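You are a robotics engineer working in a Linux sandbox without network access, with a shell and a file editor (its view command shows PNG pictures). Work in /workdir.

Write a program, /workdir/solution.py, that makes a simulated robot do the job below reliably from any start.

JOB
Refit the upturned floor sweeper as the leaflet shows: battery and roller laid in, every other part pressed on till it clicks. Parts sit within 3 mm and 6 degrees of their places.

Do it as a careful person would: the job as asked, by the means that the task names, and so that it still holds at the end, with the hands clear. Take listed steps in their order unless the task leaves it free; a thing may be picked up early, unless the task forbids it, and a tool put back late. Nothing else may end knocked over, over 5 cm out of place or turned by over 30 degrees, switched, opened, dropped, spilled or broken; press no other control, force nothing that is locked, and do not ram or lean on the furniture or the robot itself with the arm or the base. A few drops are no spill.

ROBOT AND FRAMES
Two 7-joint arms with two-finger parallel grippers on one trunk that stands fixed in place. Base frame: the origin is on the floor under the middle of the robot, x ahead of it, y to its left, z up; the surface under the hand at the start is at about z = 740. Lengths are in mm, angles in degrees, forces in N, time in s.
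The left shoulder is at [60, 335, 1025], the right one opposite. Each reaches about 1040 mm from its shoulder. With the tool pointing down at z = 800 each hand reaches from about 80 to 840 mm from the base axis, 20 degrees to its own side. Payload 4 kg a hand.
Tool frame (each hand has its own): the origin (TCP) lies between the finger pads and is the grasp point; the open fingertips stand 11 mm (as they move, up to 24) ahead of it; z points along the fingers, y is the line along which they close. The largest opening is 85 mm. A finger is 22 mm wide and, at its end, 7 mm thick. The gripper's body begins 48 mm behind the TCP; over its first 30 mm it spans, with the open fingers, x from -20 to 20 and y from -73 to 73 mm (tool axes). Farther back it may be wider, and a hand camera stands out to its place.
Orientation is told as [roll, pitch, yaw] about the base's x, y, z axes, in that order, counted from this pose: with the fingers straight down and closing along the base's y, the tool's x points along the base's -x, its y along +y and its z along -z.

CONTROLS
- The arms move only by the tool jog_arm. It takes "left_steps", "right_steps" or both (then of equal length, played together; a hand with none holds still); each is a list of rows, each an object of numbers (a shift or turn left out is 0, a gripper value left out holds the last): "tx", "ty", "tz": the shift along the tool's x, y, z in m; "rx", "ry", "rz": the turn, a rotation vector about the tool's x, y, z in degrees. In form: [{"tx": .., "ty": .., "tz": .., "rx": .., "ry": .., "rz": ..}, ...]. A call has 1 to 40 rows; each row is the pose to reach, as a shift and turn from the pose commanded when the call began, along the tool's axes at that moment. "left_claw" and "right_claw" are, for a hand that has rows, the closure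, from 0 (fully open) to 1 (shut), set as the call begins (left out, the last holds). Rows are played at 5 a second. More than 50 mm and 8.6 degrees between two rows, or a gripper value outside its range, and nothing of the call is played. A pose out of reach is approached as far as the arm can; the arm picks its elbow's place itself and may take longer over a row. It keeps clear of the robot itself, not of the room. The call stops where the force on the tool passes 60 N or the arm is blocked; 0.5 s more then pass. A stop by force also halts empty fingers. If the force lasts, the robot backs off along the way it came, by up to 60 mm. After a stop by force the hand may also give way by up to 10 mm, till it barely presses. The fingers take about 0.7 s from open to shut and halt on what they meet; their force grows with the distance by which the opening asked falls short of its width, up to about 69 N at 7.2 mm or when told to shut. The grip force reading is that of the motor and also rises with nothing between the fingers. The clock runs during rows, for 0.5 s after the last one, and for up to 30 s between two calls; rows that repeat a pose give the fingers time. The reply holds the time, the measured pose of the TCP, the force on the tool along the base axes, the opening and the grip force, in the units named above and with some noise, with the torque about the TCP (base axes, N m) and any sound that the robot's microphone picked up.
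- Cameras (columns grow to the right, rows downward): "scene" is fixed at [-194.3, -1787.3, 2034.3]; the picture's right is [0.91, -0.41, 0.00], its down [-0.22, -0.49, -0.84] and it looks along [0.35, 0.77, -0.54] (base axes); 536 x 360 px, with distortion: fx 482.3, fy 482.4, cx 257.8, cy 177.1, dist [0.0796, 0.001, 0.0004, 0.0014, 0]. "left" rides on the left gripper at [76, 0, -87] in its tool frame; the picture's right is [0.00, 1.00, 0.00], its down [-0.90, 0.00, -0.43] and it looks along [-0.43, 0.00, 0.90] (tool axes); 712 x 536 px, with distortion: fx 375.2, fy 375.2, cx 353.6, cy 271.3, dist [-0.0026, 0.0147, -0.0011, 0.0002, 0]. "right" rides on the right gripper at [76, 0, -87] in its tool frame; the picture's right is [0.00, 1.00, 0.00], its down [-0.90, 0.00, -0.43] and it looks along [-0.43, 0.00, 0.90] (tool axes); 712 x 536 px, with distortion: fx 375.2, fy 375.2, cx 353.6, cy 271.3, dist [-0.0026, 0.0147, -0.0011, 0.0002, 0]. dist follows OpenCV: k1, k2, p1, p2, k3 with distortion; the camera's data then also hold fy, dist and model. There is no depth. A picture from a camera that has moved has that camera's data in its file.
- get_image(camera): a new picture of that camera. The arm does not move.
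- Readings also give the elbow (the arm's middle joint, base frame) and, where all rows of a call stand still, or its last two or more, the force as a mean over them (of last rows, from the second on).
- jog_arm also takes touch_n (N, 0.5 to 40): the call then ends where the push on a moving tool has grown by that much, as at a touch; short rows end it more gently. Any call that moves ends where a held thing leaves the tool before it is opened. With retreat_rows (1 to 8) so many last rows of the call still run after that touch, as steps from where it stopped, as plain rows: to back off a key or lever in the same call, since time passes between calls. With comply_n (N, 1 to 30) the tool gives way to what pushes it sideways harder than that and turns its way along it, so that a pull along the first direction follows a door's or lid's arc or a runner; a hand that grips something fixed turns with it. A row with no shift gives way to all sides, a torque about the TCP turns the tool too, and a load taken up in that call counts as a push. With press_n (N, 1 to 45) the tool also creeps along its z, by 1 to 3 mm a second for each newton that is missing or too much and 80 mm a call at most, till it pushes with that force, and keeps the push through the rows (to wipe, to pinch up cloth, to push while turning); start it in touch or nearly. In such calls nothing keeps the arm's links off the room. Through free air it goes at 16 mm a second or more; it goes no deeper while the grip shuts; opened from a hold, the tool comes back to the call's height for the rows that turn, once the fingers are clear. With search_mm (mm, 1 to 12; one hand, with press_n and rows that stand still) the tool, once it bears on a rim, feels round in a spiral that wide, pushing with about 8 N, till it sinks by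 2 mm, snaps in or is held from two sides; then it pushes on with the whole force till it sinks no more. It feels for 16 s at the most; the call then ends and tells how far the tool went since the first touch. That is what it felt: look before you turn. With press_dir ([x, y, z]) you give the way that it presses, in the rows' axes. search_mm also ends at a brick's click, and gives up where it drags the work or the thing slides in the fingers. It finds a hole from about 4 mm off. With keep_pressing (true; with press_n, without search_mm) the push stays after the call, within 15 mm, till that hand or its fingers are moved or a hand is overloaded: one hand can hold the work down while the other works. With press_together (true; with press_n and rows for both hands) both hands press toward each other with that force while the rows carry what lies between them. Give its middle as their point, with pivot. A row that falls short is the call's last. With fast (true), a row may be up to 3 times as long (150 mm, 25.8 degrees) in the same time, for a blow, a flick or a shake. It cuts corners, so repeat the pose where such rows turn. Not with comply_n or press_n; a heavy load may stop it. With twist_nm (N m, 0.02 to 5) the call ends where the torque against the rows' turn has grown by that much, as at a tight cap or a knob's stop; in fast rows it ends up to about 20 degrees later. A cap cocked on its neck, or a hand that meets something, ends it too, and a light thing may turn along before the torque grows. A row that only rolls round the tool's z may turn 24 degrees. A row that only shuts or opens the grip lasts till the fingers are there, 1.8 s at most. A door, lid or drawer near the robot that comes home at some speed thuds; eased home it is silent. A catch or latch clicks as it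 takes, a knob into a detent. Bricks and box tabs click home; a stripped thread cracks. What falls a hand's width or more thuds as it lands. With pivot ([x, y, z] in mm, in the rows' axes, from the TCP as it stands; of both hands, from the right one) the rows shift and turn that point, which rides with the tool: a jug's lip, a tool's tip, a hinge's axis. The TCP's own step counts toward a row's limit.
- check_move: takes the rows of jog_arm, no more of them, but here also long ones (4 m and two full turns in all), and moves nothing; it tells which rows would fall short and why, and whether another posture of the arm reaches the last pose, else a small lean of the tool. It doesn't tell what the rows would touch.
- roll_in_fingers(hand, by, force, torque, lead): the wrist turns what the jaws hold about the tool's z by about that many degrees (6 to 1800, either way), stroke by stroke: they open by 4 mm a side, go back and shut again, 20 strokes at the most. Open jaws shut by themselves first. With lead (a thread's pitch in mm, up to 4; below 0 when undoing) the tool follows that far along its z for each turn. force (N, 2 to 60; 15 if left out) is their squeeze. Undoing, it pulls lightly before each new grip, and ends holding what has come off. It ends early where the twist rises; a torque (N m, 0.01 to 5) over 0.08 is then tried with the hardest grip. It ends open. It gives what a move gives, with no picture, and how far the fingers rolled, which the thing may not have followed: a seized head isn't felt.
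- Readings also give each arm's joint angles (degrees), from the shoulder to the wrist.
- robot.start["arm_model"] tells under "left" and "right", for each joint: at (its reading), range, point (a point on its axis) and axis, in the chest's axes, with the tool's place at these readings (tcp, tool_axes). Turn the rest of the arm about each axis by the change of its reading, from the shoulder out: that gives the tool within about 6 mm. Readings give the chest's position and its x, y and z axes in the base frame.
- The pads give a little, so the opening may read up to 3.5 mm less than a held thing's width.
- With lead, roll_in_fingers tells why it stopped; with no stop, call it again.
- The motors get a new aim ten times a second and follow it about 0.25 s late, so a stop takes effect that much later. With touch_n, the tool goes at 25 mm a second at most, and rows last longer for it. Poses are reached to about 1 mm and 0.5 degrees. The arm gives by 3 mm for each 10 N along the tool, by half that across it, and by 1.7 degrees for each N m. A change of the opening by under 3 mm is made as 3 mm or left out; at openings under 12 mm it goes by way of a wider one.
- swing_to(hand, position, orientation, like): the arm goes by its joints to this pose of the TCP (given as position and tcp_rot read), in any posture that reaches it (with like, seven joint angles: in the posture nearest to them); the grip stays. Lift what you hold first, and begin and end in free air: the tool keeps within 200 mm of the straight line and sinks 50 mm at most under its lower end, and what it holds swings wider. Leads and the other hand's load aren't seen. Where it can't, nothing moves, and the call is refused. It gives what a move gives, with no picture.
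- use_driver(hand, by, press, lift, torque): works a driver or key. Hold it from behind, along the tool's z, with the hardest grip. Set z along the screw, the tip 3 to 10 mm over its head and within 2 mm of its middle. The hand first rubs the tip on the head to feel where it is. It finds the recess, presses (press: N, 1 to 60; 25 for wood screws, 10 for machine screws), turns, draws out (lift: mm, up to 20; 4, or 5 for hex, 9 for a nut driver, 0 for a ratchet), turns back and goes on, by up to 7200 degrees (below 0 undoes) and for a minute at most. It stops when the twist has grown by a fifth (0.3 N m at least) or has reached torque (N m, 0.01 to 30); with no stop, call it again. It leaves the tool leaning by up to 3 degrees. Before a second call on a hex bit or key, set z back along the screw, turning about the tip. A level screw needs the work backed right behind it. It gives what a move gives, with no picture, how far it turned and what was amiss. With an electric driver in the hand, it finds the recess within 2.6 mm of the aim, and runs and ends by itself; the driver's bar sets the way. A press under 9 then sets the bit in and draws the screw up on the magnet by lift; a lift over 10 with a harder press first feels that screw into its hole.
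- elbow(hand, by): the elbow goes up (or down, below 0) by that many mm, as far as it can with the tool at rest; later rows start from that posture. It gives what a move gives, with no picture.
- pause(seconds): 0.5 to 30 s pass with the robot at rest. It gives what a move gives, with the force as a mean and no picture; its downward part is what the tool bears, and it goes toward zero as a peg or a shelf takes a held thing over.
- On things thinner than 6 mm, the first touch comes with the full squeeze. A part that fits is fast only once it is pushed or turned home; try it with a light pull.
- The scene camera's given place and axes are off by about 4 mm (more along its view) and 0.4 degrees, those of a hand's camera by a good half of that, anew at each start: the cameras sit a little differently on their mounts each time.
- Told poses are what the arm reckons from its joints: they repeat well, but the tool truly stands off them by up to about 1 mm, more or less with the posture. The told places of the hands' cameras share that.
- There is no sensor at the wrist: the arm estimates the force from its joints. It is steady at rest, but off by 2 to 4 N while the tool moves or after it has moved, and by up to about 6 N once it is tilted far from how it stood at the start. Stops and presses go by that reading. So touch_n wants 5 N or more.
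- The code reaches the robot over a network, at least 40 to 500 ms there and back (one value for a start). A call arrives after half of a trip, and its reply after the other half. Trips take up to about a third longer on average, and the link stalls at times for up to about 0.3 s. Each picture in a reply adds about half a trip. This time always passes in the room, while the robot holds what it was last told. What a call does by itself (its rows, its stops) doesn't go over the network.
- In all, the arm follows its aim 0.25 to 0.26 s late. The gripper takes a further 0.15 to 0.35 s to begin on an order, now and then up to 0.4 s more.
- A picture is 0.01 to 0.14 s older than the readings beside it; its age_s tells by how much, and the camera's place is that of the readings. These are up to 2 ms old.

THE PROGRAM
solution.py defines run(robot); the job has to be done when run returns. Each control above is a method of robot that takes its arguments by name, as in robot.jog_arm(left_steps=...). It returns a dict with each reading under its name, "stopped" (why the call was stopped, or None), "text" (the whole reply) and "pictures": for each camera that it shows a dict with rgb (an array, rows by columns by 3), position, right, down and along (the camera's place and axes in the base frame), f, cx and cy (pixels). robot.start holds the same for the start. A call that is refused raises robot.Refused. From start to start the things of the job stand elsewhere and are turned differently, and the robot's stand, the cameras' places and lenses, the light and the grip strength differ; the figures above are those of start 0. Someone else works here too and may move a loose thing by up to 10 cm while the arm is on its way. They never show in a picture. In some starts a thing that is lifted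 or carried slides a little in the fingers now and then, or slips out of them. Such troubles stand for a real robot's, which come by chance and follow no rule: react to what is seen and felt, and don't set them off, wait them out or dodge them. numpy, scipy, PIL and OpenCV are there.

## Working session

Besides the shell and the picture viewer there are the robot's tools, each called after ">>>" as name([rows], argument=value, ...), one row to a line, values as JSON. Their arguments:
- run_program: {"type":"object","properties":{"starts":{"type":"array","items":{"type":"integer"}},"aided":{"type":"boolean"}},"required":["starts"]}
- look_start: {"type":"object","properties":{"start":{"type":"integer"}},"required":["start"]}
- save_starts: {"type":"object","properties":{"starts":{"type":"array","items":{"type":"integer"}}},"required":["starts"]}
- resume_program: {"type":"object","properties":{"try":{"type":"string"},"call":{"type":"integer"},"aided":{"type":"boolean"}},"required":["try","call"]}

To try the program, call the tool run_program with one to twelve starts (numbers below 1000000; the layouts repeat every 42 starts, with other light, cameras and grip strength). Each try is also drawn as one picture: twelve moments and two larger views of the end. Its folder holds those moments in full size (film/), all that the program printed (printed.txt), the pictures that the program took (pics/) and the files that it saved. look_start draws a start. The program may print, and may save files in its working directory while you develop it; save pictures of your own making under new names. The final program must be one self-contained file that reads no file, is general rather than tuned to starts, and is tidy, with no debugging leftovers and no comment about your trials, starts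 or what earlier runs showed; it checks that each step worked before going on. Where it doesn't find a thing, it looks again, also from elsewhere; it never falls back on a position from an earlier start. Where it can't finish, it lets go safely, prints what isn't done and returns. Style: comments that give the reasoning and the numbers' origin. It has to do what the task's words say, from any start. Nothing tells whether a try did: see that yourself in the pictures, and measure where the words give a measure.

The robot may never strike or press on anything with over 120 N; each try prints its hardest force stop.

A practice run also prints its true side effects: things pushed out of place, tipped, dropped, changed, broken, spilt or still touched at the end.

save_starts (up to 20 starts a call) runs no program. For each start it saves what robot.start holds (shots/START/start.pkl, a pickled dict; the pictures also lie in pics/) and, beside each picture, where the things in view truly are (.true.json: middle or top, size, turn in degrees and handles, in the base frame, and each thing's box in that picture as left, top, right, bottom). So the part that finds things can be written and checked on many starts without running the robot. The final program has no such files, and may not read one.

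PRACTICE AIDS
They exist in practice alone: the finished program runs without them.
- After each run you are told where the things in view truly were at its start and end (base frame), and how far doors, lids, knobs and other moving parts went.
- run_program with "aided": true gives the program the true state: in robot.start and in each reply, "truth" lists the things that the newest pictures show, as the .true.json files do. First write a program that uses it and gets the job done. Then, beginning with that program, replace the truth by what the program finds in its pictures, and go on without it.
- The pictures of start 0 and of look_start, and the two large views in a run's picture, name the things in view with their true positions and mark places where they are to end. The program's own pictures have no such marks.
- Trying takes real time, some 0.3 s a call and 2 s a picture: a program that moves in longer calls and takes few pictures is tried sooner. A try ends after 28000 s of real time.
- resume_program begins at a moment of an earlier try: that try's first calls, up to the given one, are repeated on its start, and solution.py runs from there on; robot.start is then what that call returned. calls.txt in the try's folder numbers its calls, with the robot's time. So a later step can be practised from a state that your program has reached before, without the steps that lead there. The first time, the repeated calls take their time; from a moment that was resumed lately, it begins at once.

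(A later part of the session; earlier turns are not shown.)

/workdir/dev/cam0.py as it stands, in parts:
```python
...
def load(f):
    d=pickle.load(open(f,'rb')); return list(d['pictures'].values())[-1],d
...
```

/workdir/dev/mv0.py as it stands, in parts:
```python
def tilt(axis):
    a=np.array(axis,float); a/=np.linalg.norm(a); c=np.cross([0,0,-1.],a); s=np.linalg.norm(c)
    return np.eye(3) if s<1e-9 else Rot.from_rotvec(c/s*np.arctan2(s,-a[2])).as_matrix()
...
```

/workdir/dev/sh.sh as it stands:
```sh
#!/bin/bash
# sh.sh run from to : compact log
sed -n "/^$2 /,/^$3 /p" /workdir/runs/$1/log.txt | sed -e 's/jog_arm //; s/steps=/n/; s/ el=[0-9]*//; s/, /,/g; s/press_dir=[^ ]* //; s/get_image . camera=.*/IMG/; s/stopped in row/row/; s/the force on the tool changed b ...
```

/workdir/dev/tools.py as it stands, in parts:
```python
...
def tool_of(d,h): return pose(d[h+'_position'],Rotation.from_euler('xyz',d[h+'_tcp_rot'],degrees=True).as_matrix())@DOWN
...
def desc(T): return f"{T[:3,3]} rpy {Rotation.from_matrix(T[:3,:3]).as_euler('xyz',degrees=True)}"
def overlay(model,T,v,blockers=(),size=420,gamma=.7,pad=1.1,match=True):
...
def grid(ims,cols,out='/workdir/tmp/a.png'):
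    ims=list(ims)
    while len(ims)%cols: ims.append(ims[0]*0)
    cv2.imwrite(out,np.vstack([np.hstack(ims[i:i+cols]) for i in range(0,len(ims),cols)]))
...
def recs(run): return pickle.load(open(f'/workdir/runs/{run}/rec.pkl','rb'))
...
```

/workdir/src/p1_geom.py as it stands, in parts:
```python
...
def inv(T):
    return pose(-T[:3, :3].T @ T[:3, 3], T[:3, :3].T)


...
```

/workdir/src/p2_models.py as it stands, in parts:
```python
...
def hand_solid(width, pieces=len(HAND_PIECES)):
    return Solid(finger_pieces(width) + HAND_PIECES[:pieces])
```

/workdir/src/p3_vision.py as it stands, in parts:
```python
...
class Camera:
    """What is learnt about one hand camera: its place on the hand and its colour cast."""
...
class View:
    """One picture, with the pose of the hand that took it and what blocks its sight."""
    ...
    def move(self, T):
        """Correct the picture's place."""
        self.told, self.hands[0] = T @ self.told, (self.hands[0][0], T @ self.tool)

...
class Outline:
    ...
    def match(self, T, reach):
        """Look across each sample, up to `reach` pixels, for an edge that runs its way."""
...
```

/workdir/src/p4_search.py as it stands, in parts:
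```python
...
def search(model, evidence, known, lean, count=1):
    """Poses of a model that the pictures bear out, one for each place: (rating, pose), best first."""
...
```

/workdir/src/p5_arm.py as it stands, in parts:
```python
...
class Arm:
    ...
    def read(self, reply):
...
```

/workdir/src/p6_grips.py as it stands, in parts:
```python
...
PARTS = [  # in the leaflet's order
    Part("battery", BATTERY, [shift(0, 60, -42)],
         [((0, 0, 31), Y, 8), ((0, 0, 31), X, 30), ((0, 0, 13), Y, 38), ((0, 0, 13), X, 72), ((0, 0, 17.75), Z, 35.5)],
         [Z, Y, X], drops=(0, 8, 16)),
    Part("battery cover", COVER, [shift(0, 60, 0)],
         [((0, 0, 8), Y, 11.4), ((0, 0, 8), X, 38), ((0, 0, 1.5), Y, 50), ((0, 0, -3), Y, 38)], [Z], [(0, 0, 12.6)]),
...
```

>>> run_program(starts=[2,5,10,3,0,1], aided=true)

```text
start 2: the program ran to its end; ended at 625 s after 276 calls; force stops 0; side effects: none; picture: runs/016_start2/film.png
truly, at the start (base frame, mm): floor sweeper middle [584.0, -14.0, 775.0], turned -93.0 degrees; battery pack middle [683.0, 225.0, 776.0], turned -90.0 degrees; brush roller middle [488.0, 480.0, 757.0], turned 174.0 degrees; battery cover middle [694.0, -279.0, 761.0], turned -93.0 degrees; roller guard middle [547.0, -374.0, 759.0], turned -3.0 degrees; drive unit middle [439.0, 261.0, 779.0], turned 139.0 degrees; side brush middle [591.0, 225.0, 759.0], turned -90.0 degrees; drive unit middle [487.0, -268.0, 788.0], turned -3.0 degrees; side brush middle [603.0, -274.0, 759.0], turned -93.0 degrees; ball castor middle [796.0, 326.0, 757.0], turned 74.0 degrees; roller board middle [580.0, 260.0, 749.0], turned -90.0 degrees; guard board middle [590.0, -314.0, 749.0], turned -93.0 degrees
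truly, at the end (base frame, mm): floor sweeper middle [590.0, -14.0, 775.0], turned -93.0 degrees; brush roller middle [576.0, -13.0, 802.0], turned -93.0 degrees; battery cover middle [650.0, -17.0, 814.0], turned -93.0 degrees; roller guard middle [576.0, -13.0, 812.0], turned 87.0 degrees; drive unit middle [596.0, 99.0, 806.0], turned 87.0 degrees; side brush middle [693.0, 71.0, 812.0], turned -94.0 degrees; drive unit middle [584.0, -127.0, 806.0], turned -93.0 degrees; side brush middle [683.0, -109.0, 812.0], turned -94.0 degrees; ball castor middle [710.0, -20.0, 815.0], turned -109.0 degrees; guard board middle [590.0, -314.0, 749.0], turned -93.0 degrees; roller board middle [580.0, 260.0, 749.0], turned -90.0 degrees
truly, parts that move: pizza box right front ear turns from 90 (shut) to 0 (open) degrees: -0 at the start, -0 to -0 on the way, -0 at the end

start 5: the program ran to its end; ended at 721 s after 299 calls; force stops 0; side effects: none; picture: runs/016_start5/film.png
truly, at the start (base frame, mm): floor sweeper middle [614.0, 9.0, 775.0], turned -90.0 degrees; battery pack middle [677.0, 266.0, 776.0], turned -88.0 degrees; brush roller middle [551.0, 453.0, 757.0], turned 179.0 degrees; battery cover middle [697.0, -227.0, 761.0], turned -90.0 degrees; roller guard middle [555.0, -329.0, 759.0], turned 0.0 degrees; drive unit middle [473.0, 283.0, 779.0], turned 93.0 degrees; side brush middle [585.0, 263.0, 759.0], turned -88.0 degrees; drive unit middle [466.0, -231.0, 779.0], turned 115.0 degrees; side brush middle [605.0, -227.0, 759.0], turned -90.0 degrees; ball castor middle [671.0, 363.0, 763.0], turned -88.0 degrees; roller board middle [573.0, 297.0, 749.0], turned -88.0 degrees; guard board middle [595.0, -267.0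, 749.0], turned -90.0 degrees
truly, at the end (base frame, mm): floor sweeper middle [618.0, 9.0, 775.0], turned -89.0 degrees; brush roller middle [604.0, 9.0, 802.0], turned -90.0 degrees; battery cover middle [678.0, 10.0, 814.0], turned -89.0 degrees; roller guard middle [604.0, 9.0, 812.0], turned 91.0 degrees; drive unit middle [616.0, 122.0, 806.0], turned 91.0 degrees; side brush middle [715.0, 100.0, 812.0], turned -89.0 degrees; drive unit middle [619.0, -104.0, 806.0], turned -89.0 degrees; side brush middle [717.0, -80.0, 812.0], turned -90.0 degrees; ball castor middle [739.0, 11.0, 815.0], turned -106.0 degrees; roller board middle [573.0, 298.0, 749.0], turned -88.0 degrees; guard board middle [595.0, -268.0, 749.0], turned -90.0 degrees

start 10: the program ran to its end; ended at 555 s after 251 calls; force stops 0; side effects: none; picture: runs/016_start10/film.png
truly, at the start (base frame, mm): floor sweeper middle [535.0, 56.0, 775.0], turned -89.0 degrees; battery pack middle [615.0, 342.0, 776.0], turned -87.0 degrees; brush roller middle [488.0, 460.0, 775.0], turned 40.0 degrees; battery cover middle [633.0, -187.0, 761.0], turned -92.0 degrees; roller guard middle [399.0, -329.0, 755.0], turned 94.0 degrees; drive unit middle [392.0, 300.0, 779.0], turned 144.0 degrees; side brush middle [523.0, 337.0, 759.0], turned -87.0 degrees; drive unit middle [426.0, -181.0, 788.0], turned -2.0 degrees; side brush middle [542.0, -184.0, 759.0], turned -92.0 degrees; ball castor middle [606.0, 439.0, 763.0], turned -87.0 degrees; roller board middle [510.0, 372.0, 749.0], turned -87.0 degrees; guard board middle [530.0, -224.0, 749.0], turned -92.0 degrees; sweeper leaflet middle [842.0, 138.0, 873.0], turned -101.0 degrees
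truly, at the end (base frame, mm): floor sweeper middle [536.0, 56.0, 775.0], turned -89.0 degrees; brush roller middle [523.0, 55.0, 802.0], turned -89.0 degrees; battery cover middle [596.0, 58.0, 814.0], turned -89.0 degrees; roller guard middle [522.0, 56.0, 812.0], turned 91.0 degrees; drive unit middle [533.0, 169.0, 806.0], turned -89.0 degrees; side brush middle [633.0, 149.0, 812.0], turned -89.0 degrees; drive unit middle [539.0, -57.0, 806.0], turned -89.0 degrees; side brush middle [637.0, -31.0, 812.0], turned -89.0 degrees; ball castor middle [657.0, 59.0, 815.0], turned -106.0 degrees; roller board middle [510.0, 372.0, 749.0], turned -87.0 degrees; guard board middle [530.0, -224.0, 749.0], turned -92.0 degrees

start 3: the program ran to its end; ended at 820 s after 332 calls; force stops 0; side effects: none; picture: runs/016_start3/film.png
truly, at the start (base frame, mm): floor sweeper middle [572.0, -23.0, 775.0], turned -92.0 degrees; battery pack middle [616.0, 217.0, 776.0], turned -92.0 degrees; brush roller middle [487.0, 361.0, 774.0], turned -103.0 degrees; battery cover middle [644.0, -267.0, 761.0], turned -84.0 degrees; roller guard middle [514.0, -383.0, 759.0], turned 6.0 degrees; drive unit middle [399.0, 223.0, 779.0], turned 80.0 degrees; side brush middle [524.0, 220.0, 759.0], turned -92.0 degrees; drive unit middle [431.0, -279.0, 779.0], turned -88.0 degrees; side brush middle [554.0, -277.0, 759.0], turned -84.0 degrees; ball castor middle [681.0, 421.0, 757.0], turned -107.0 degrees; guard board middle [547.0, -317.0, 749.0], turned -84.0 degrees; roller board middle [514.0, 255.0, 749.0], turned -92.0 degrees
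truly, at the end (base frame, mm): floor sweeper middle [576.0, -23.0, 775.0], turned -91.0 degrees; brush roller middle [562.0, -23.0, 802.0], turned -91.0 degrees; battery cover middle [636.0, -24.0, 814.0], turned -91.0 degrees; roller guard middle [562.0, -22.0, 812.0], turned 89.0 degrees; drive unit middle [578.0, 90.0, 806.0], turned -91.0 degrees; side brush middle [676.0, 64.0, 812.0], turned -99.0 degrees; drive unit middle [574.0, -136.0, 806.0], turned -91.0 degrees; side brush middle [673.0, -115.0, 812.0], turned -91.0 degrees; ball castor middle [697.0, -25.0, 815.0], turned 55.0 degrees; guard board middle [547.0, -317.0, 749.0], turned -84.0 degrees; roller board middle [514.0, 255.0, 749.0], turned -92.0 degrees

start 0: the program ran to its end; ended at 735 s after 277 calls; force stops 0; side effects: none; picture: runs/016_start0/film.png
truly, at the start (base frame, mm): floor sweeper middle [649.0, -70.0, 775.0], turned -86.0 degrees; battery pack middle [724.0, 175.0, 776.0], turned -93.0 degrees; brush roller middle [581.0, 279.0, 775.0], turned -3.0 degrees; battery cover middle [729.0, -322.0, 761.0], turned -93.0 degrees; roller guard middle [582.0, -416.0, 759.0], turned -3.0 degrees; drive unit middle [482.0, 174.0, 779.0], turned -161.0 degrees; side brush middle [632.0, 179.0, 759.0], turned -93.0 degrees; drive unit middle [706.0, -453.0, 779.0], turned -110.0 degrees; side brush middle [638.0, -317.0, 759.0], turned -93.0 degrees; ball castor middle [726.0, 272.0, 763.0], turned -93.0 degrees; roller board middle [623.0, 215.0, 749.0], turned -93.0 degrees; guard board middle [625.0, -356.0, 749.0], turned -93.0 degrees
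truly, at the end (base frame, mm): floor sweeper middle [649.0, -75.0, 775.0], turned -88.0 degrees; brush roller middle [636.0, -75.0, 802.0], turned -88.0 degrees; battery cover middle [709.0, -73.0, 814.0], turned 92.0 degrees; roller guard middle [635.0, -75.0, 812.0], turned 92.0 degrees; drive unit middle [645.0, 38.0, 806.0], turned -88.0 degrees; side brush middle [745.0, 18.0, 812.0], turned -89.0 degrees; drive unit middle [653.0, -188.0, 806.0], turned 92.0 degrees; side brush middle [751.0, -161.0, 812.0], turned -85.0 degrees; ball castor middle [770.0, -71.0, 815.0], turned -108.0 degrees; guard board middle [625.0, -356.0, 749.0], turned -93.0 degrees
truly, parts that move: pizza box right front ear turns from 90 (shut) to 0 (open) degrees: -0 at the start, -0 to -0 on the way, -0 at the end

start 1: the program ran to its end; ended at 762 s after 300 calls; force stops 0; side effects: none; picture: runs/016_start1/film.png
truly, at the start (base frame, mm): floor sweeper middle [517.0, 21.0, 775.0], turned 100.0 degrees; battery pack middle [625.0, 283.0, 776.0], turned -91.0 degrees; brush roller middle [479.0, 383.0, 775.0], turned -1.0 degrees; battery cover middle [632.0, -230.0, 761.0], turned -90.0 degrees; roller guard middle [564.0, -385.0, 756.0], turned -27.0 degrees; drive unit middle [417.0, 287.0, 788.0], turned -1.0 degrees; side brush middle [532.0, 285.0, 759.0], turned -91.0 degrees; drive unit middle [450.0, -211.0, 779.0], turned -30.0 degrees; side brush middle [541.0, -230.0, 759.0], turned -90.0 degrees; ball castor middle [731.0, 389.0, 757.0], turned 102.0 degrees; roller board middle [522.0, 320.0, 749.0], turned -91.0 degrees; guard board middle [530.0, -270.0, 749.0], turned -90.0 degrees; sweeper leaflet middle [831.0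, 50.0, 873.0], turned -97.0 degrees
truly, at the end (base frame, mm): floor sweeper middle [518.0, 21.0, 775.0], turned 101.0 degrees; brush roller middle [531.0, 24.0, 802.0], turned 101.0 degrees; battery cover middle [459.0, 10.0, 814.0], turned -79.0 degrees; roller guard middle [531.0, 24.0, 812.0], turned 101.0 degrees; drive unit middle [497.0, 132.0, 806.0], turned 101.0 degrees; side brush middle [422.0, 85.0, 812.0], turned -140.0 degrees; drive unit middle [538.0, -90.0, 806.0], turned -80.0 degrees; side brush middle [451.0, -73.0, 812.0], turned -19.0 degrees; ball castor middle [399.0, -1.0, 815.0], turned -149.0 degrees; roller board middle [522.0, 320.0, 749.0], turned -91.0 degrees; guard board middle [530.0, -270.0, 749.0], turned -90.0 degrees
truly, parts that move: pizza box right front ear turns from 90 (shut) to 0 (open) degrees: -0 at the start, -0 to -0 on the way, -0 at the end
```

View /workdir/runs/016_start3/film.png

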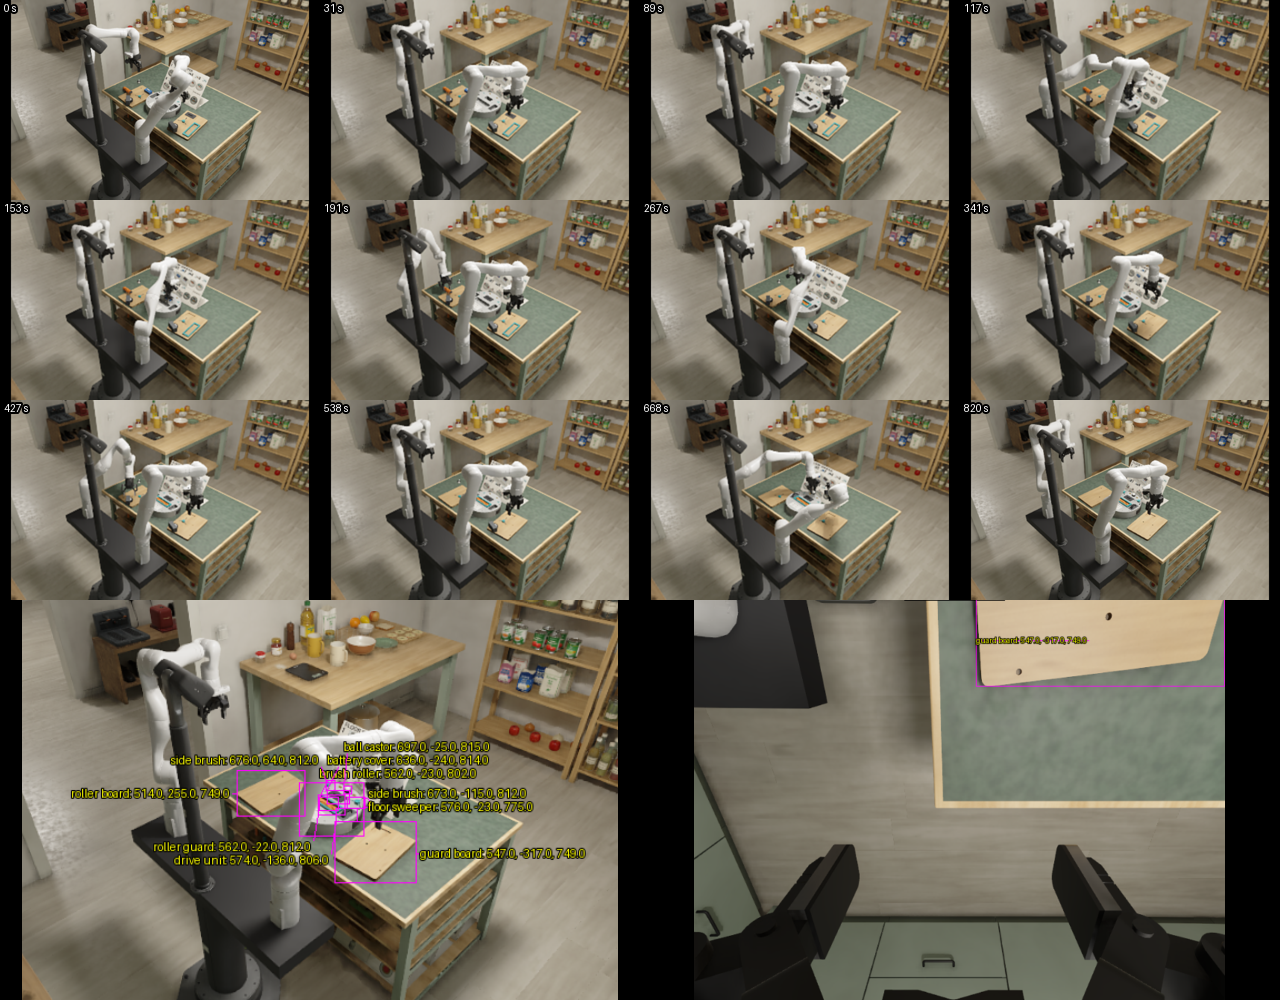

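```bash
cd /workdir; cat > dev/sum.py <<'E'
import sys,re,glob
for d in sorted(glob.glob(f'/workdir/runs/{sys.argv[1]}*')):
    L=open(d+'/log.txt').read().splitlines(); print('==',d.split('/')[-1], open(d+'/printed.txt').read().strip()[-300:])
    n=0;line=''
    for l in L:
        m=re.match(r'(\d+) ',l)
        if m:
            n=m[1]
            h=re.search(r"'heard': '(.*?)'",l)
            if h: line+=f" [{h[1]}{'' if 'press_n' not in l else re.search('press_n=(..)',l)[1]}]"
            if 'STOP' in l and 'as was asked' not in l: line+=' STOP('+l.split('STOP')[1].split(':')[1][:45]+')'
            if 'arm can' in l: line+=' REACH'
            continue
        w=l.split()
        def nums(s): return [float(x) for x in re.findall(r'-?\d+\.?\d*',s)]
        if w[1]=='route':
            print(line); v=nums(l); line=f"{n:>3} {w[2][:5]}{w[3][:3] if w[3] not in('left','right') else ''} {'L' if ' left' in l else 'R'} w{v[0]:.0f} tilt({v[4]:.0f},{v[5]:.0f})"
        elif w[1]=='held': v=nums(l); line+=f" h{max(v[:2]):.2f}"+(f"({','.join(f'{x:.0f}' for x in v[2:])})" if max(map(abs,v[2:5]))>2 or max(map(abs,v[5:]))>4 else '')
        elif w[1] in('down','searched'): v=nums(l); line+=f" {w[1][0]}{-v[2]:.1f}"
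        elif w[1]=='state':
            v=nums(l)
            if max(map(abs,v[:3]))<15: line+=f" S({','.join(f'{x:.1f}' if i<3 else f'{x:.0f}' for i,x in enumerate(v))})"
        elif w[1] in('TROUBLE','UNTANGLE'): line+=f' !{n}:'+l[10:70]
        elif w[1]=='sweeper' and nums(l)[0]<0.6: line+=f' sw{nums(l)[0]}'
        elif w[1]=='found' and int(n)>27: line+=' f('+l[8:40].split('<')[0]+')'
    print(line)
E
python dev/sum.py 016
```

```text
== 016_start0 

 26 batte L w30 tilt(0,14) h0.81 d0.1 S(0.3,0.8,-0.6,1,-0,0)
 44 battecov R w11 tilt(-1,15) h0.62 d1.7 [snap30] S(-0.0,0.1,0.6,0,0,-0)
 66 rolle L w33 tilt(-2,-0) h0.70 d-0.7 S(0.5,0.7,0.1,-0,0,0)
 84 rollegua R w57 tilt(-0,-0) h0.78 d1.9 [snap30] S(0.0,-0.2,0.6,0,0,-0)
104 driveuni L w61 tilt(0,-30) d5.8
115 driveuni L w20 tilt(0,60) h0.68(-0,-0,2,0,-1,-0) h0.67 d1.1 [snap45] S(0.1,0.7,0.3,-0,0,0)
141 driveuni R w61 tilt(1,-30) d3.6
152 driveuni R w20 tilt(-0,60) !157: [40.6, 78.8, 63.9, 107.6, 25.6, -4.4, -110.3] h0.71 d1.5 [snap30] S(-0.3,0.5,0.5,-0,-1,0)
173 ballcas L w34 tilt(-0,25) STOP( the held thing left the tool; the commanded ) !180:the ball castor slipped out of the fingers f(1 ball castor 0.74 )
188 ballcas L w34 tilt(-9,-4) h0.68 d14.3 h0.66 d1.8 [snap45] S(-0.1,0.9,0.7,5,1,-0)
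216 sidebru R w25 tilt(1,15) h0.64 h0.62 d3.9 h0.63 d3.6 s1.7 [snap45] S(0.1,-0.0,0.2,0,0,3)
249 sidebru L w25 tilt(1,15) h0.65 h0.65 d2.6 [snap30] S(-0.1,-0.0,-0.1,0,1,-1)
== 016_start1 

 26 batte L w30 tilt(-0,0) h0.78 d-0.1 S(0.5,-0.0,-0.4,0,-0,-0)
 46 battecov R w11 tilt(-2,-0) h0.58 d1.4 [snap30] S(0.0,0.0,-0.3,-1,2,0)
 67 rolle L w33 tilt(-2,0) h0.62 h0.63 d1.0 S(-0.3,0.6,-0.7,0,-1,0)
 93 rollegua R w57 tilt(-12,-6) h0.76 STOP( the held thing left the tool; the commanded ) !106:the roller guard slipped out of the fingers f(1 roller guard 0.00 ) f(1 roller guard 0.36 ) f(1 roller guard 0.81 ) S(0.4,0.1,2.0,0,-0,0) [snap45] S(-0.1,-0.2,0.6,0,0,-0)
170 driveuni L w20 tilt(0,0) h0.66 d0.9 [snap45] S(-0.7,1.5,0.5,1,2,-0)
192 driveuni R w61 tilt(-1,-30) d3.6
204 driveuni R w20 tilt(-0,-60) h0.69 d0.9 [snap30] S(0.2,0.5,1.4,-0,-1,-0)
227 ballcas L w34 tilt(-7,46) d4.2
239 ballcas L w34 tilt(-0,30) h0.58 d2.3 [snap30] S(0.6,0.4,0.6,2,-3,0)
258 sidebru L w25 tilt(1,1) h0.61 d2.0 [snap30] S(-0.0,0.2,-0.2,-0,0,-0)
277 sidebru R w25 tilt(-1,0) h0.57 d1.1 [snap45] S(0.0,-0.2,-0.1,1,-0,0)
== 016_start10 
 f(2 None 0.81 ) f(1 None 0.62 ) f(1 roller guard 0.85 ) f(1 roller 0.81 ) f(2 side brush 0.80 ) f(1 battery 0.80 ) f(2 drive unit 0.79 ) f(1 battery cover 0.78 ) f(1 ball castor 0.80 )
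 28 batte L w30 tilt(-0,-0) h0.74 d-0.1 S(0.7,0.4,-0.3,0,-0,0)
 47 battecov R w11 tilt(-2,0) h0.57(-3,1,1,-2,2,0) h0.58 d5.8 h0.56 d5.9 STOP( it sank and bears again, or is held from two) s1.0 [snap30] S(0.0,0.5,0.4,-1,0,-0)
 80 rolle L w33 tilt(-3,0) h0.66 h0.64 d0.1 S(0.7,-0.7,0.5,0,0,0)
101 rollegua R w57 tilt(-12,-6) h0.80 d2.1 [snap45] S(0.1,-0.2,0.7,-0,-0,0)
127 driveuni R w20 tilt(0,0) h0.67 d1.2 [snap45] S(-0.1,0.7,1.0,0,1,-0)
152 driveuni L w61 tilt(-0,-30) d4.1
163 driveuni L w20 tilt(-1,60) h0.64 d0.8 [snap30] S(0.4,0.6,0.4,0,0,-0)
182 ballcas L w34 tilt(0,-2) h0.61 h0.56 d1.7 [snap45] S(-0.2,0.6,0.3,4,1,1)
208 sidebru R w25 tilt(-0,0) h0.59 d1.6 [snap30] S(-0.0,-0.1,-0.0,0,-0,0)
228 sidebru L w25 tilt(1,-0) h0.62 d1.3 [snap45] S(-0.1,0.0,-0.3,-0,0,-0)
== 016_start2 

 26 batte L w30 tilt(0,-1) h0.73 d0.1 S(0.2,0.7,-0.4,0,-0,-0)
 46 battecov R w11 tilt(-0,1) h0.56 d1.3 [snap30] S(-0.1,-0.2,-0.1,0,-1,0)
 68 rolle L w33 tilt(31,0) h0.63 d-0.0 S(0.1,-0.5,-0.2,-0,0,-0)
 89 rollegua R w57 tilt(-0,-0) h0.74 d2.1 [snap30] S(0.0,-0.1,0.7,0,0,-0)
112 driveuni L w61 tilt(-0,-30) d4.1
123 driveuni L w20 tilt(0,-60) h0.62 d1.2 [snap45] S(0.3,0.5,0.4,-0,1,0)
147 driveuni R w20 tilt(-0,0) h0.64 d0.7 [snap30] S(-0.1,0.4,0.7,-0,2,0)
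169 ballcas L w34 tilt(6,46) d3.8
180 ballcas L w34 tilt(0,-30) h0.69 h0.68 d1.1 S(-0.1,-0.2,1.2,-2,-1,0) [snap45] S(0.2,-0.1,0.4,-0,-1,-1)
218 sidebru L w25 tilt(-0,-0) h0.61 d1.4 [snap45] S(-0.1,-0.0,-0.2,0,0,-0)
241 sidebru R w25 tilt(-2,-0) h0.58 d1.3 S(-0.5,0.0,1.2,0,-0,-1) [snap45] S(-0.1,-0.1,-0.0,0,0,-1)
== 016_start3 

 26 batte L w30 tilt(-0,-0) h0.77 d-0.5 S(0.4,-0.3,-0.3,-0,-0,-0)
 46 battecov R w11 tilt(2,0) h0.57 d1.6 [snap30] S(-0.1,-0.2,-0.0,1,-1,0)
 67 rolle L w33 tilt(-2,14) h0.64 d-0.5 S(0.0,-0.3,0.4,0,0,0)
 88 rollegua R w57 tilt(0,-0) h0.77 STOP( the held thing left the tool; the commanded ) !99:the roller guard slipped out of the fingers f(1 roller guard 0.00 ) f(1 roller guard 0.29 ) f(1 roller guard 0.77 ) S(-0.4,-0.2,2.1,0,0,-0) [snap45] S(-0.0,0.1,0.3,-0,0,-0)
162 driveuni L w61 tilt(-1,-30) d4.2
172 driveuni L w20 tilt(1,60) !174:the drive unit is not where it was f(1 drive unit 0.64 )
181 driveuni L w20 tilt(-0,60) h0.70(2,1,2,-0,0,0) d1.2 [snap30] S(-0.0,0.8,0.3,0,-1,0)
204 driveuni R w61 tilt(-1,-30) d8.8
215 driveuni R w20 tilt(-1,-60) h0.73(3,0,5,-0,4,-0) h0.68 d1.6 [snap30] S(0.7,0.5,1.1,-0,1,-0)
238 ballcas L w34 tilt(0,-32) d5.4
249 ballcas L w34 tilt(1,-31) h0.71(3,1,-2,-1,3,-1) h0.71 d1.8 S(0.0,-0.1,0.5,-3,2,0) [snap45] S(0.1,0.0,0.1,1,-0,1)
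289 sidebru R w25 tilt(-1,-1) h0.58 d1.7 [snap45] S(-0.0,-0.2,-0.0,0,-0,-0)
310 sidebru L w25 tilt(-0,0) h0.60 d1.2 [snap30] S(0.1,0.5,0.6,3,2,0)
== 016_start5 

 26 batte L w30 tilt(-0,-1) h0.75 d-0.2 S(0.4,-0.5,-0.2,0,-0,-0)
 45 battecov R w11 tilt(1,14) h0.65 h0.63 d1.7 [snap30] S(0.0,0.1,-0.1,-0,-2,-0)
 71 rolle L w33 tilt(-7,15) d3.1
 82 rolle L w33 tilt(-30,0) STOP( the held thing left the tool; the commanded ) !88:the roller slipped out of the fingers f(1 roller 0.78 )
 96 rolle L w33 tilt(-2,-0) h0.56 d-0.0 S(0.1,-0.1,0.3,-0,1,-0)
113 rollegua R w57 tilt(-0,0) STOP( the held thing left the tool; the commanded ) !121:the roller guard slipped out of the fingers f(1 roller guard 0.81 )
129 rollegua R w57 tilt(-8,-3) h0.79 d1.9 [snap30] S(0.0,-0.2,0.7,0,0,-0)
148 driveuni L w61 tilt(-1,-30) !151:the drive unit is not where it was f(1 drive unit 0.81 )
157 driveuni L w61 tilt(-0,-30) d4.2
167 driveuni L w20 tilt(0,-60) h0.64 d1.1 [snap30] S(0.3,0.5,0.2,-0,1,0)
190 driveuni R w61 tilt(-1,-30) d3.1
202 driveuni R w20 tilt(0,-60) h0.71 d1.3 [snap30] S(0.4,0.1,0.8,-1,1,0)
222 ballcas L w34 tilt(-0,12) h0.61(0,0,-0,-0,-7,0) h0.63 d1.0 [snap45] S(0.0,0.6,0.2,4,1,-0)
250 sidebru R w25 tilt(1,-1) h0.65(2,-0,-2,4,4,-1) h0.68 d0.9 [snap45] S(-0.1,-0.3,-0.0,-0,-1,-1)
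278 sidebru L w25 tilt(0,-1) !279:the right arm did not get through: None
279 sidebru L w25 tilt(0,-1) h0.65 d1.1 [snap30] S(0.1,-0.1,0.0,-0,-0,0)
```

```bash
cd /workdir; cat >> dev/tools.py <<'E'
def rviews(run,k):
    """Views of a record, as they were in the run."""
    st=pickle.load(open(f'/workdir/runs/{run}/start.pkl','rb')); out=[]
    for i,d in enumerate(k['views']):
        side,p,tr=pickle.load(open(f'/workdir/runs/{run}/v{d["n"]}.pkl','rb'))
        cam=Camera(st['pictures'][side],tool_of(st,side)); cam.error=d['error']; cam.white=d['white']
        v=View(p,cam,k['width'] if i==0 else 85); v.move(d['told']@inv(v.told)); v.truth=tr; v.n=d['n']
        if i: v.hands.append((hand_solid(round(k['width'])),out[0].tool))
        out.append(v)
    return out
MODELS={p.name:p.model for p in PARTS}
TRUE={'battery':'battery pack','roller':'brush roller'}
def truth_of(v,name,T):
    c=[t for t in v.truth or [] if t['name']==TRUE.get(name,name)]
    return min(c,key=lambda t:np.linalg.norm(t['centre']-T[:3,3])) if c else None
E
cat > dev/t25.py <<'E'
exec(open('/workdir/dev/tools.py').read())
run=sys.argv[1]; lo,hi=int(sys.argv[2]),int(sys.argv[3]); ims=[]
for kind,n,k in recs(run):
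    if kind in('held','inspect') and lo<=n<=hi:
        V=rviews(run,k); m=MODELS[k['name']]
        print(kind,n,desc(k['T']),truth_of(V[-1],k['name'],k['T']))
        ims+=[overlay(m,k['T'],v,size=390,gamma=.6) for v in V]
grid(ims,4)
E
OMP_NUM_THREADS=1 python dev/t25.py 016_start3 310 332; dev/sh.sh 016_start3 310 332 170
```

```text
inspect 310 [ 661.86 -113.99  809.98] rpy [-0.07 -0.21 28.82] {'name': 'side brush', 'centre': [673.0, -115.0, 812.0], 'size': [82.0, 71.0, 23.0], 'yaw': -91.0, 'tilt': 0, 'foot_top_z': [800.0, 823.0]}
held 320 [664.9   65.87 829.33] rpy [  0.04  -0.03 148.63] {'name': 'side brush', 'centre': [676.0, 65.0, 830.0], 'size': [82.0, 71.0, 23.0], 'yaw': -91.0, 'tilt': 1, 'foot_top_z': [818.0, 842.0]}
inspect 331 [665.81  66.68 810.59] rpy [ -1.98  -2.92 149.11] {'name': 'side brush', 'centre': [676.0, 64.0, 812.0], 'size': [82.0, 71.0, 23.0], 'yaw': -99.0, 'tilt': 0, 'foot_top_z': [800.0, 823.0]}
310 l n22 p=[379.3,479.1,1083.1] r=[-0.3,-0.2,89.9] F=[0.9,-0.9,1.1] w=84.7 j=[93,2,80,112]
# sweeper 0.82 <[575.4,-22.3,810.1] [0.1,0.0,-91.0]> [0.1,0.2]
# sweeper 0.77 <[575.7,-20.3,810.1] [0.1,0.1,-91.2]> [2.1,0.3]
# refit side brush 0.75 <[661.9,-114.0,810.1] [-0.1,-0.3,28.8]> [2.8,0.3]
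# state side brush [-0.0,-0.2,-0.0,0.0,-0.2,-0.2] True
# state side brush [-152.5,155.3,-51.1,0.2,-0.2,-1.1] False
# route side brush left 25.40 <[519.3,221.1,784.5] [-0.2,0.2,177.9]> <[665.0,66.2,810.0] [0.0,0.0,-91.0]>
311 r n20 p=[381.0,-477.3,1086.2] r=[-0.6,0.2,-90.1] F=[0.0,0.8,0.3] w=85.0 j=[91,16,84,96]
312 l n16 p=[519.8,222.4,832.5] r=[-0.3,0.4,177.7] F=[0.7,0.3,1.3] w=84.7 j=[99,8,45,-18]
313 IMG
# refit side brush 0.79 <[512.1,220.3,757.7] [-0.3,0.3,148.0]> [1.7,0.2]
314 l n5 claw=0.47 p=[518.8,219.3,813.4] r=[-0.3,0.4,178.2] F=[1.8,0.8,0.2] w=45.8 j=[100,8,42,-19]
315 l n8 touch_n=10 p=[518.9,219.7,783.0] r=[-0.3,0.4,178.2] F=[1.0,1.8,0.9] w=45.8 j=[101,8,38,-19]
316 l n1 claw=1.00 p=[519.3,219.8,783.8] r=[-0.1,0.7,178.2] F=[0.2,2.2,0.3] w=24.8 j=[101,8,37,-19]
317 l n11 p=[671.6,66.2,854.4] r=[-0.1,0.0,178.8] F=[1.3,1.0,1.3] w=24.8 j=[45,6,76,-25]
318 r n22 p=[514.2,-12.4,961.7] r=[30.5,-26.4,-12.2] F=[-1.0,-0.5,0.9] w=85.0 j=[115,59,11,87]
319 IMG
320 IMG
# sweeper 0.82 <[575.9,-22.2,810.4] [0.1,0.0,-91.1]> [0.7,0.2]
# sweeper 0.79 <[575.4,-22.8,809.6] [-0.1,-0.0,-91.1]> [0.9,0.1]
# held 0.60 0.60 [0.8,1.1,-0.5,-0.3,0.1,0.2]
# error [0.8,0.2,-4.8,0.0,-0.1,0.2]
321 l n2 p=[672.5,66.7,850.3] r=[-0.1,0.0,179.3] F=[0.7,0.8,0.1] w=24.8 j=[45,6,76,-25]
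# miss [-0.6,0.3,-0.0]
322 l n2 p=[672.3,66.7,850.1] r=[-0.1,0.0,179.3] F=[0.7,0.8,0.1] w=24.8 j=[45,6,76,-25]
# miss [-0.4,0.3,-0.0]
323 l n6 touch_n=8 p=[673.6,66.7,836.8] r=[0.0,0.2,179.4] F=[3.3,0.1,1.0] w=24.8 j=[46,6,74,-25]
# down [-1.8,0.4,-1.2]
324 l n8 press_n=30 p=[674.3,66.5,834.3] r=[0.1,0.3,179.5] F=[-6.3,3.6,29.8] w=24.8 j=[46,6,73,-25] {'heard': 'snap'}
325 l n5 press_n=4 p=[674.3,66.5,834.3] r=[0.1,0.4,179.5] F=[4.0,-1.4,3.0] w=24.8 j=[46,6,73,-25]
# pressed [-2.6,0.6,1.3]
326 l n1 claw=0.60 p=[674.1,66.5,834.1] r=[0.1,0.4,179.5] F=[-0.8,-0.1,0.9] w=33.9 j=[46,6,73,-25]
327 l n3 p=[672.3,67.1,867.2] r=[0.1,0.4,179.0] F=[0.3,0.8,0.0] w=33.9 j=[44,5,77,-24]
328 l n2 claw=0.00 p=[672.4,66.9,887.3] r=[0.0,0.3,179.0] F=[0.8,1.1,0.8] w=84.7 j=[42,5,80,-24]
329 IMG
330 IMG
331 r n22 p=[379.9,-478.6,1085.0] r=[-0.1,-0.9,-90.1] F=[-0.8,0.0,0.3] w=85.0 j=[92,16,83,97]
# sweeper 0.82 <[575.8,-21.9,810.7] [-0.0,0.3,-91.3]> [0.7,0.3]
# sweeper 0.80 <[575.4,-22.7,809.6] [-0.1,-0.0,-91.0]> [1.0,0.3]
# refit side brush 0.50 <[665.8,66.7,811.7] [-2.2,-3.1,149.1]> [3.7,4.4]
# state side brush [0.1,0.5,0.6,3.2,1.5,0.3] True
332 l n22 p=[384.4,480.6,1082.4] r=[0.5,0.0,90.1] F=[0.1,1.0,0.7] w=84.7 j=[92,3,81,112]
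```

View /workdir/tmp/a.png

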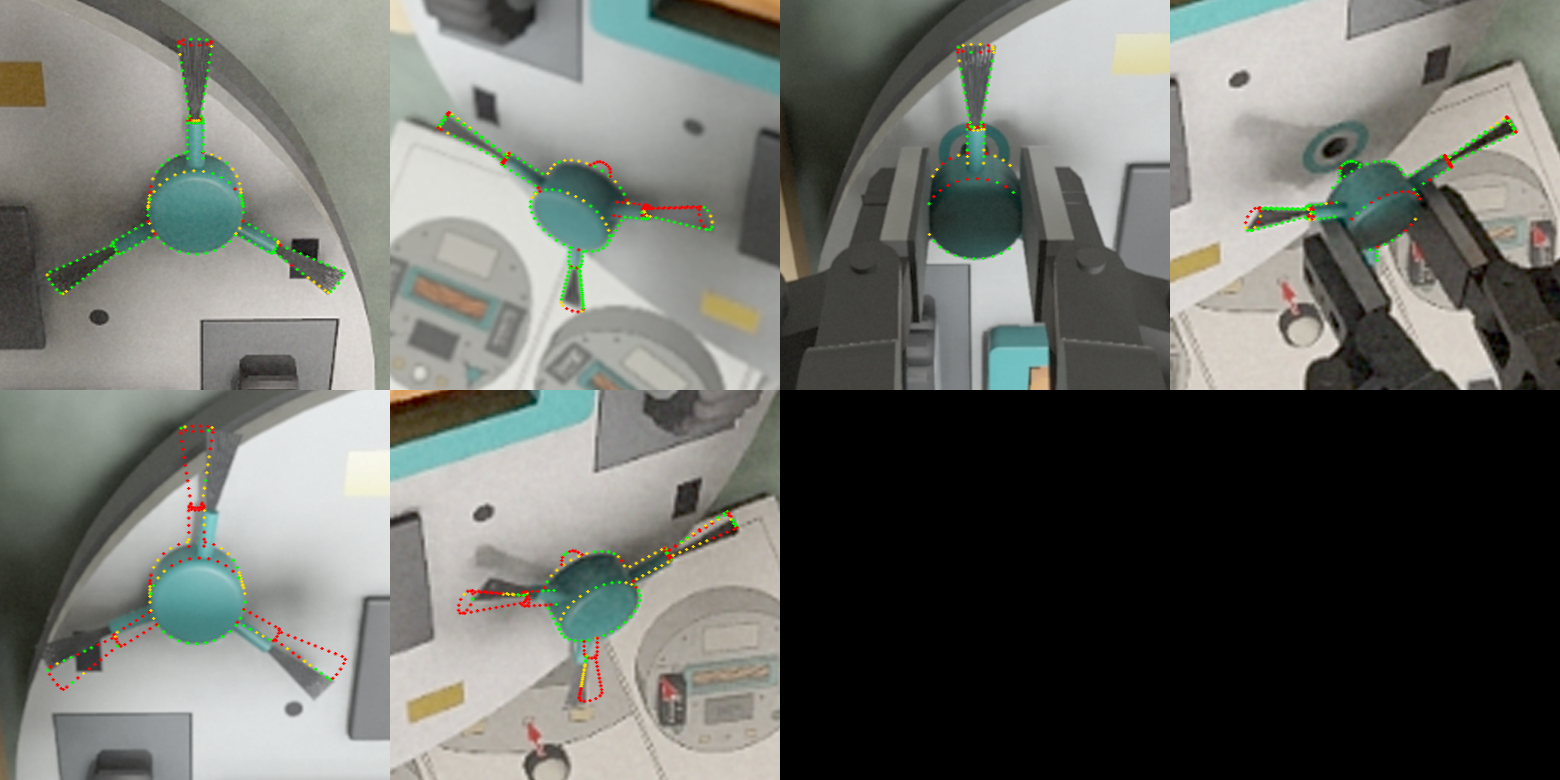

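```bash
cd /workdir; for s in 0 1 2 3 5 10; do d=runs/016_start$s; echo $s $(stat -c %y $d/start.pkl | cut -c12-19) $(stat -c %y $d/log.txt | cut -c12-19); done; sed -i 's/size=390,gamma=.6/size=int(sys.argv[4]) if len(sys.argv)>4 else 390,gamma=.5/; s/grid(ims,4)/grid(ims,4 if len(sys.argv)<5 else 2)/' dev/t25.py; OMP_NUM_THREADS=1 python dev/t25.py 016_start10 47 58 720
```

```text
0 22:07:07 22:27:00
1 22:07:05 22:26:15
2 22:06:44 22:24:01
3 22:06:41 22:29:16
5 22:06:43 22:26:26
10 22:06:43 22:22:54
inspect 47 [595.74  58.02 767.65] rpy [  0.29   0.13 -88.53] {'name': 'battery pack', 'centre': [596.0, 58.0, 786.0], 'size': [72.0, 38.0, 36.0], 'yaw': -89.0, 'tilt': 0, 'foot_top_z': [768.0, 804.0]}
held 58 [596.14  54.24 825.64] rpy [-1.79 -2.09 91.49] {'name': 'battery cover', 'centre': [596.0, 57.0, 830.0], 'size': [86.0, 50.0, 19.0], 'yaw': -88.0, 'tilt': 1, 'foot_top_z': [820.0, 841.0]}
```

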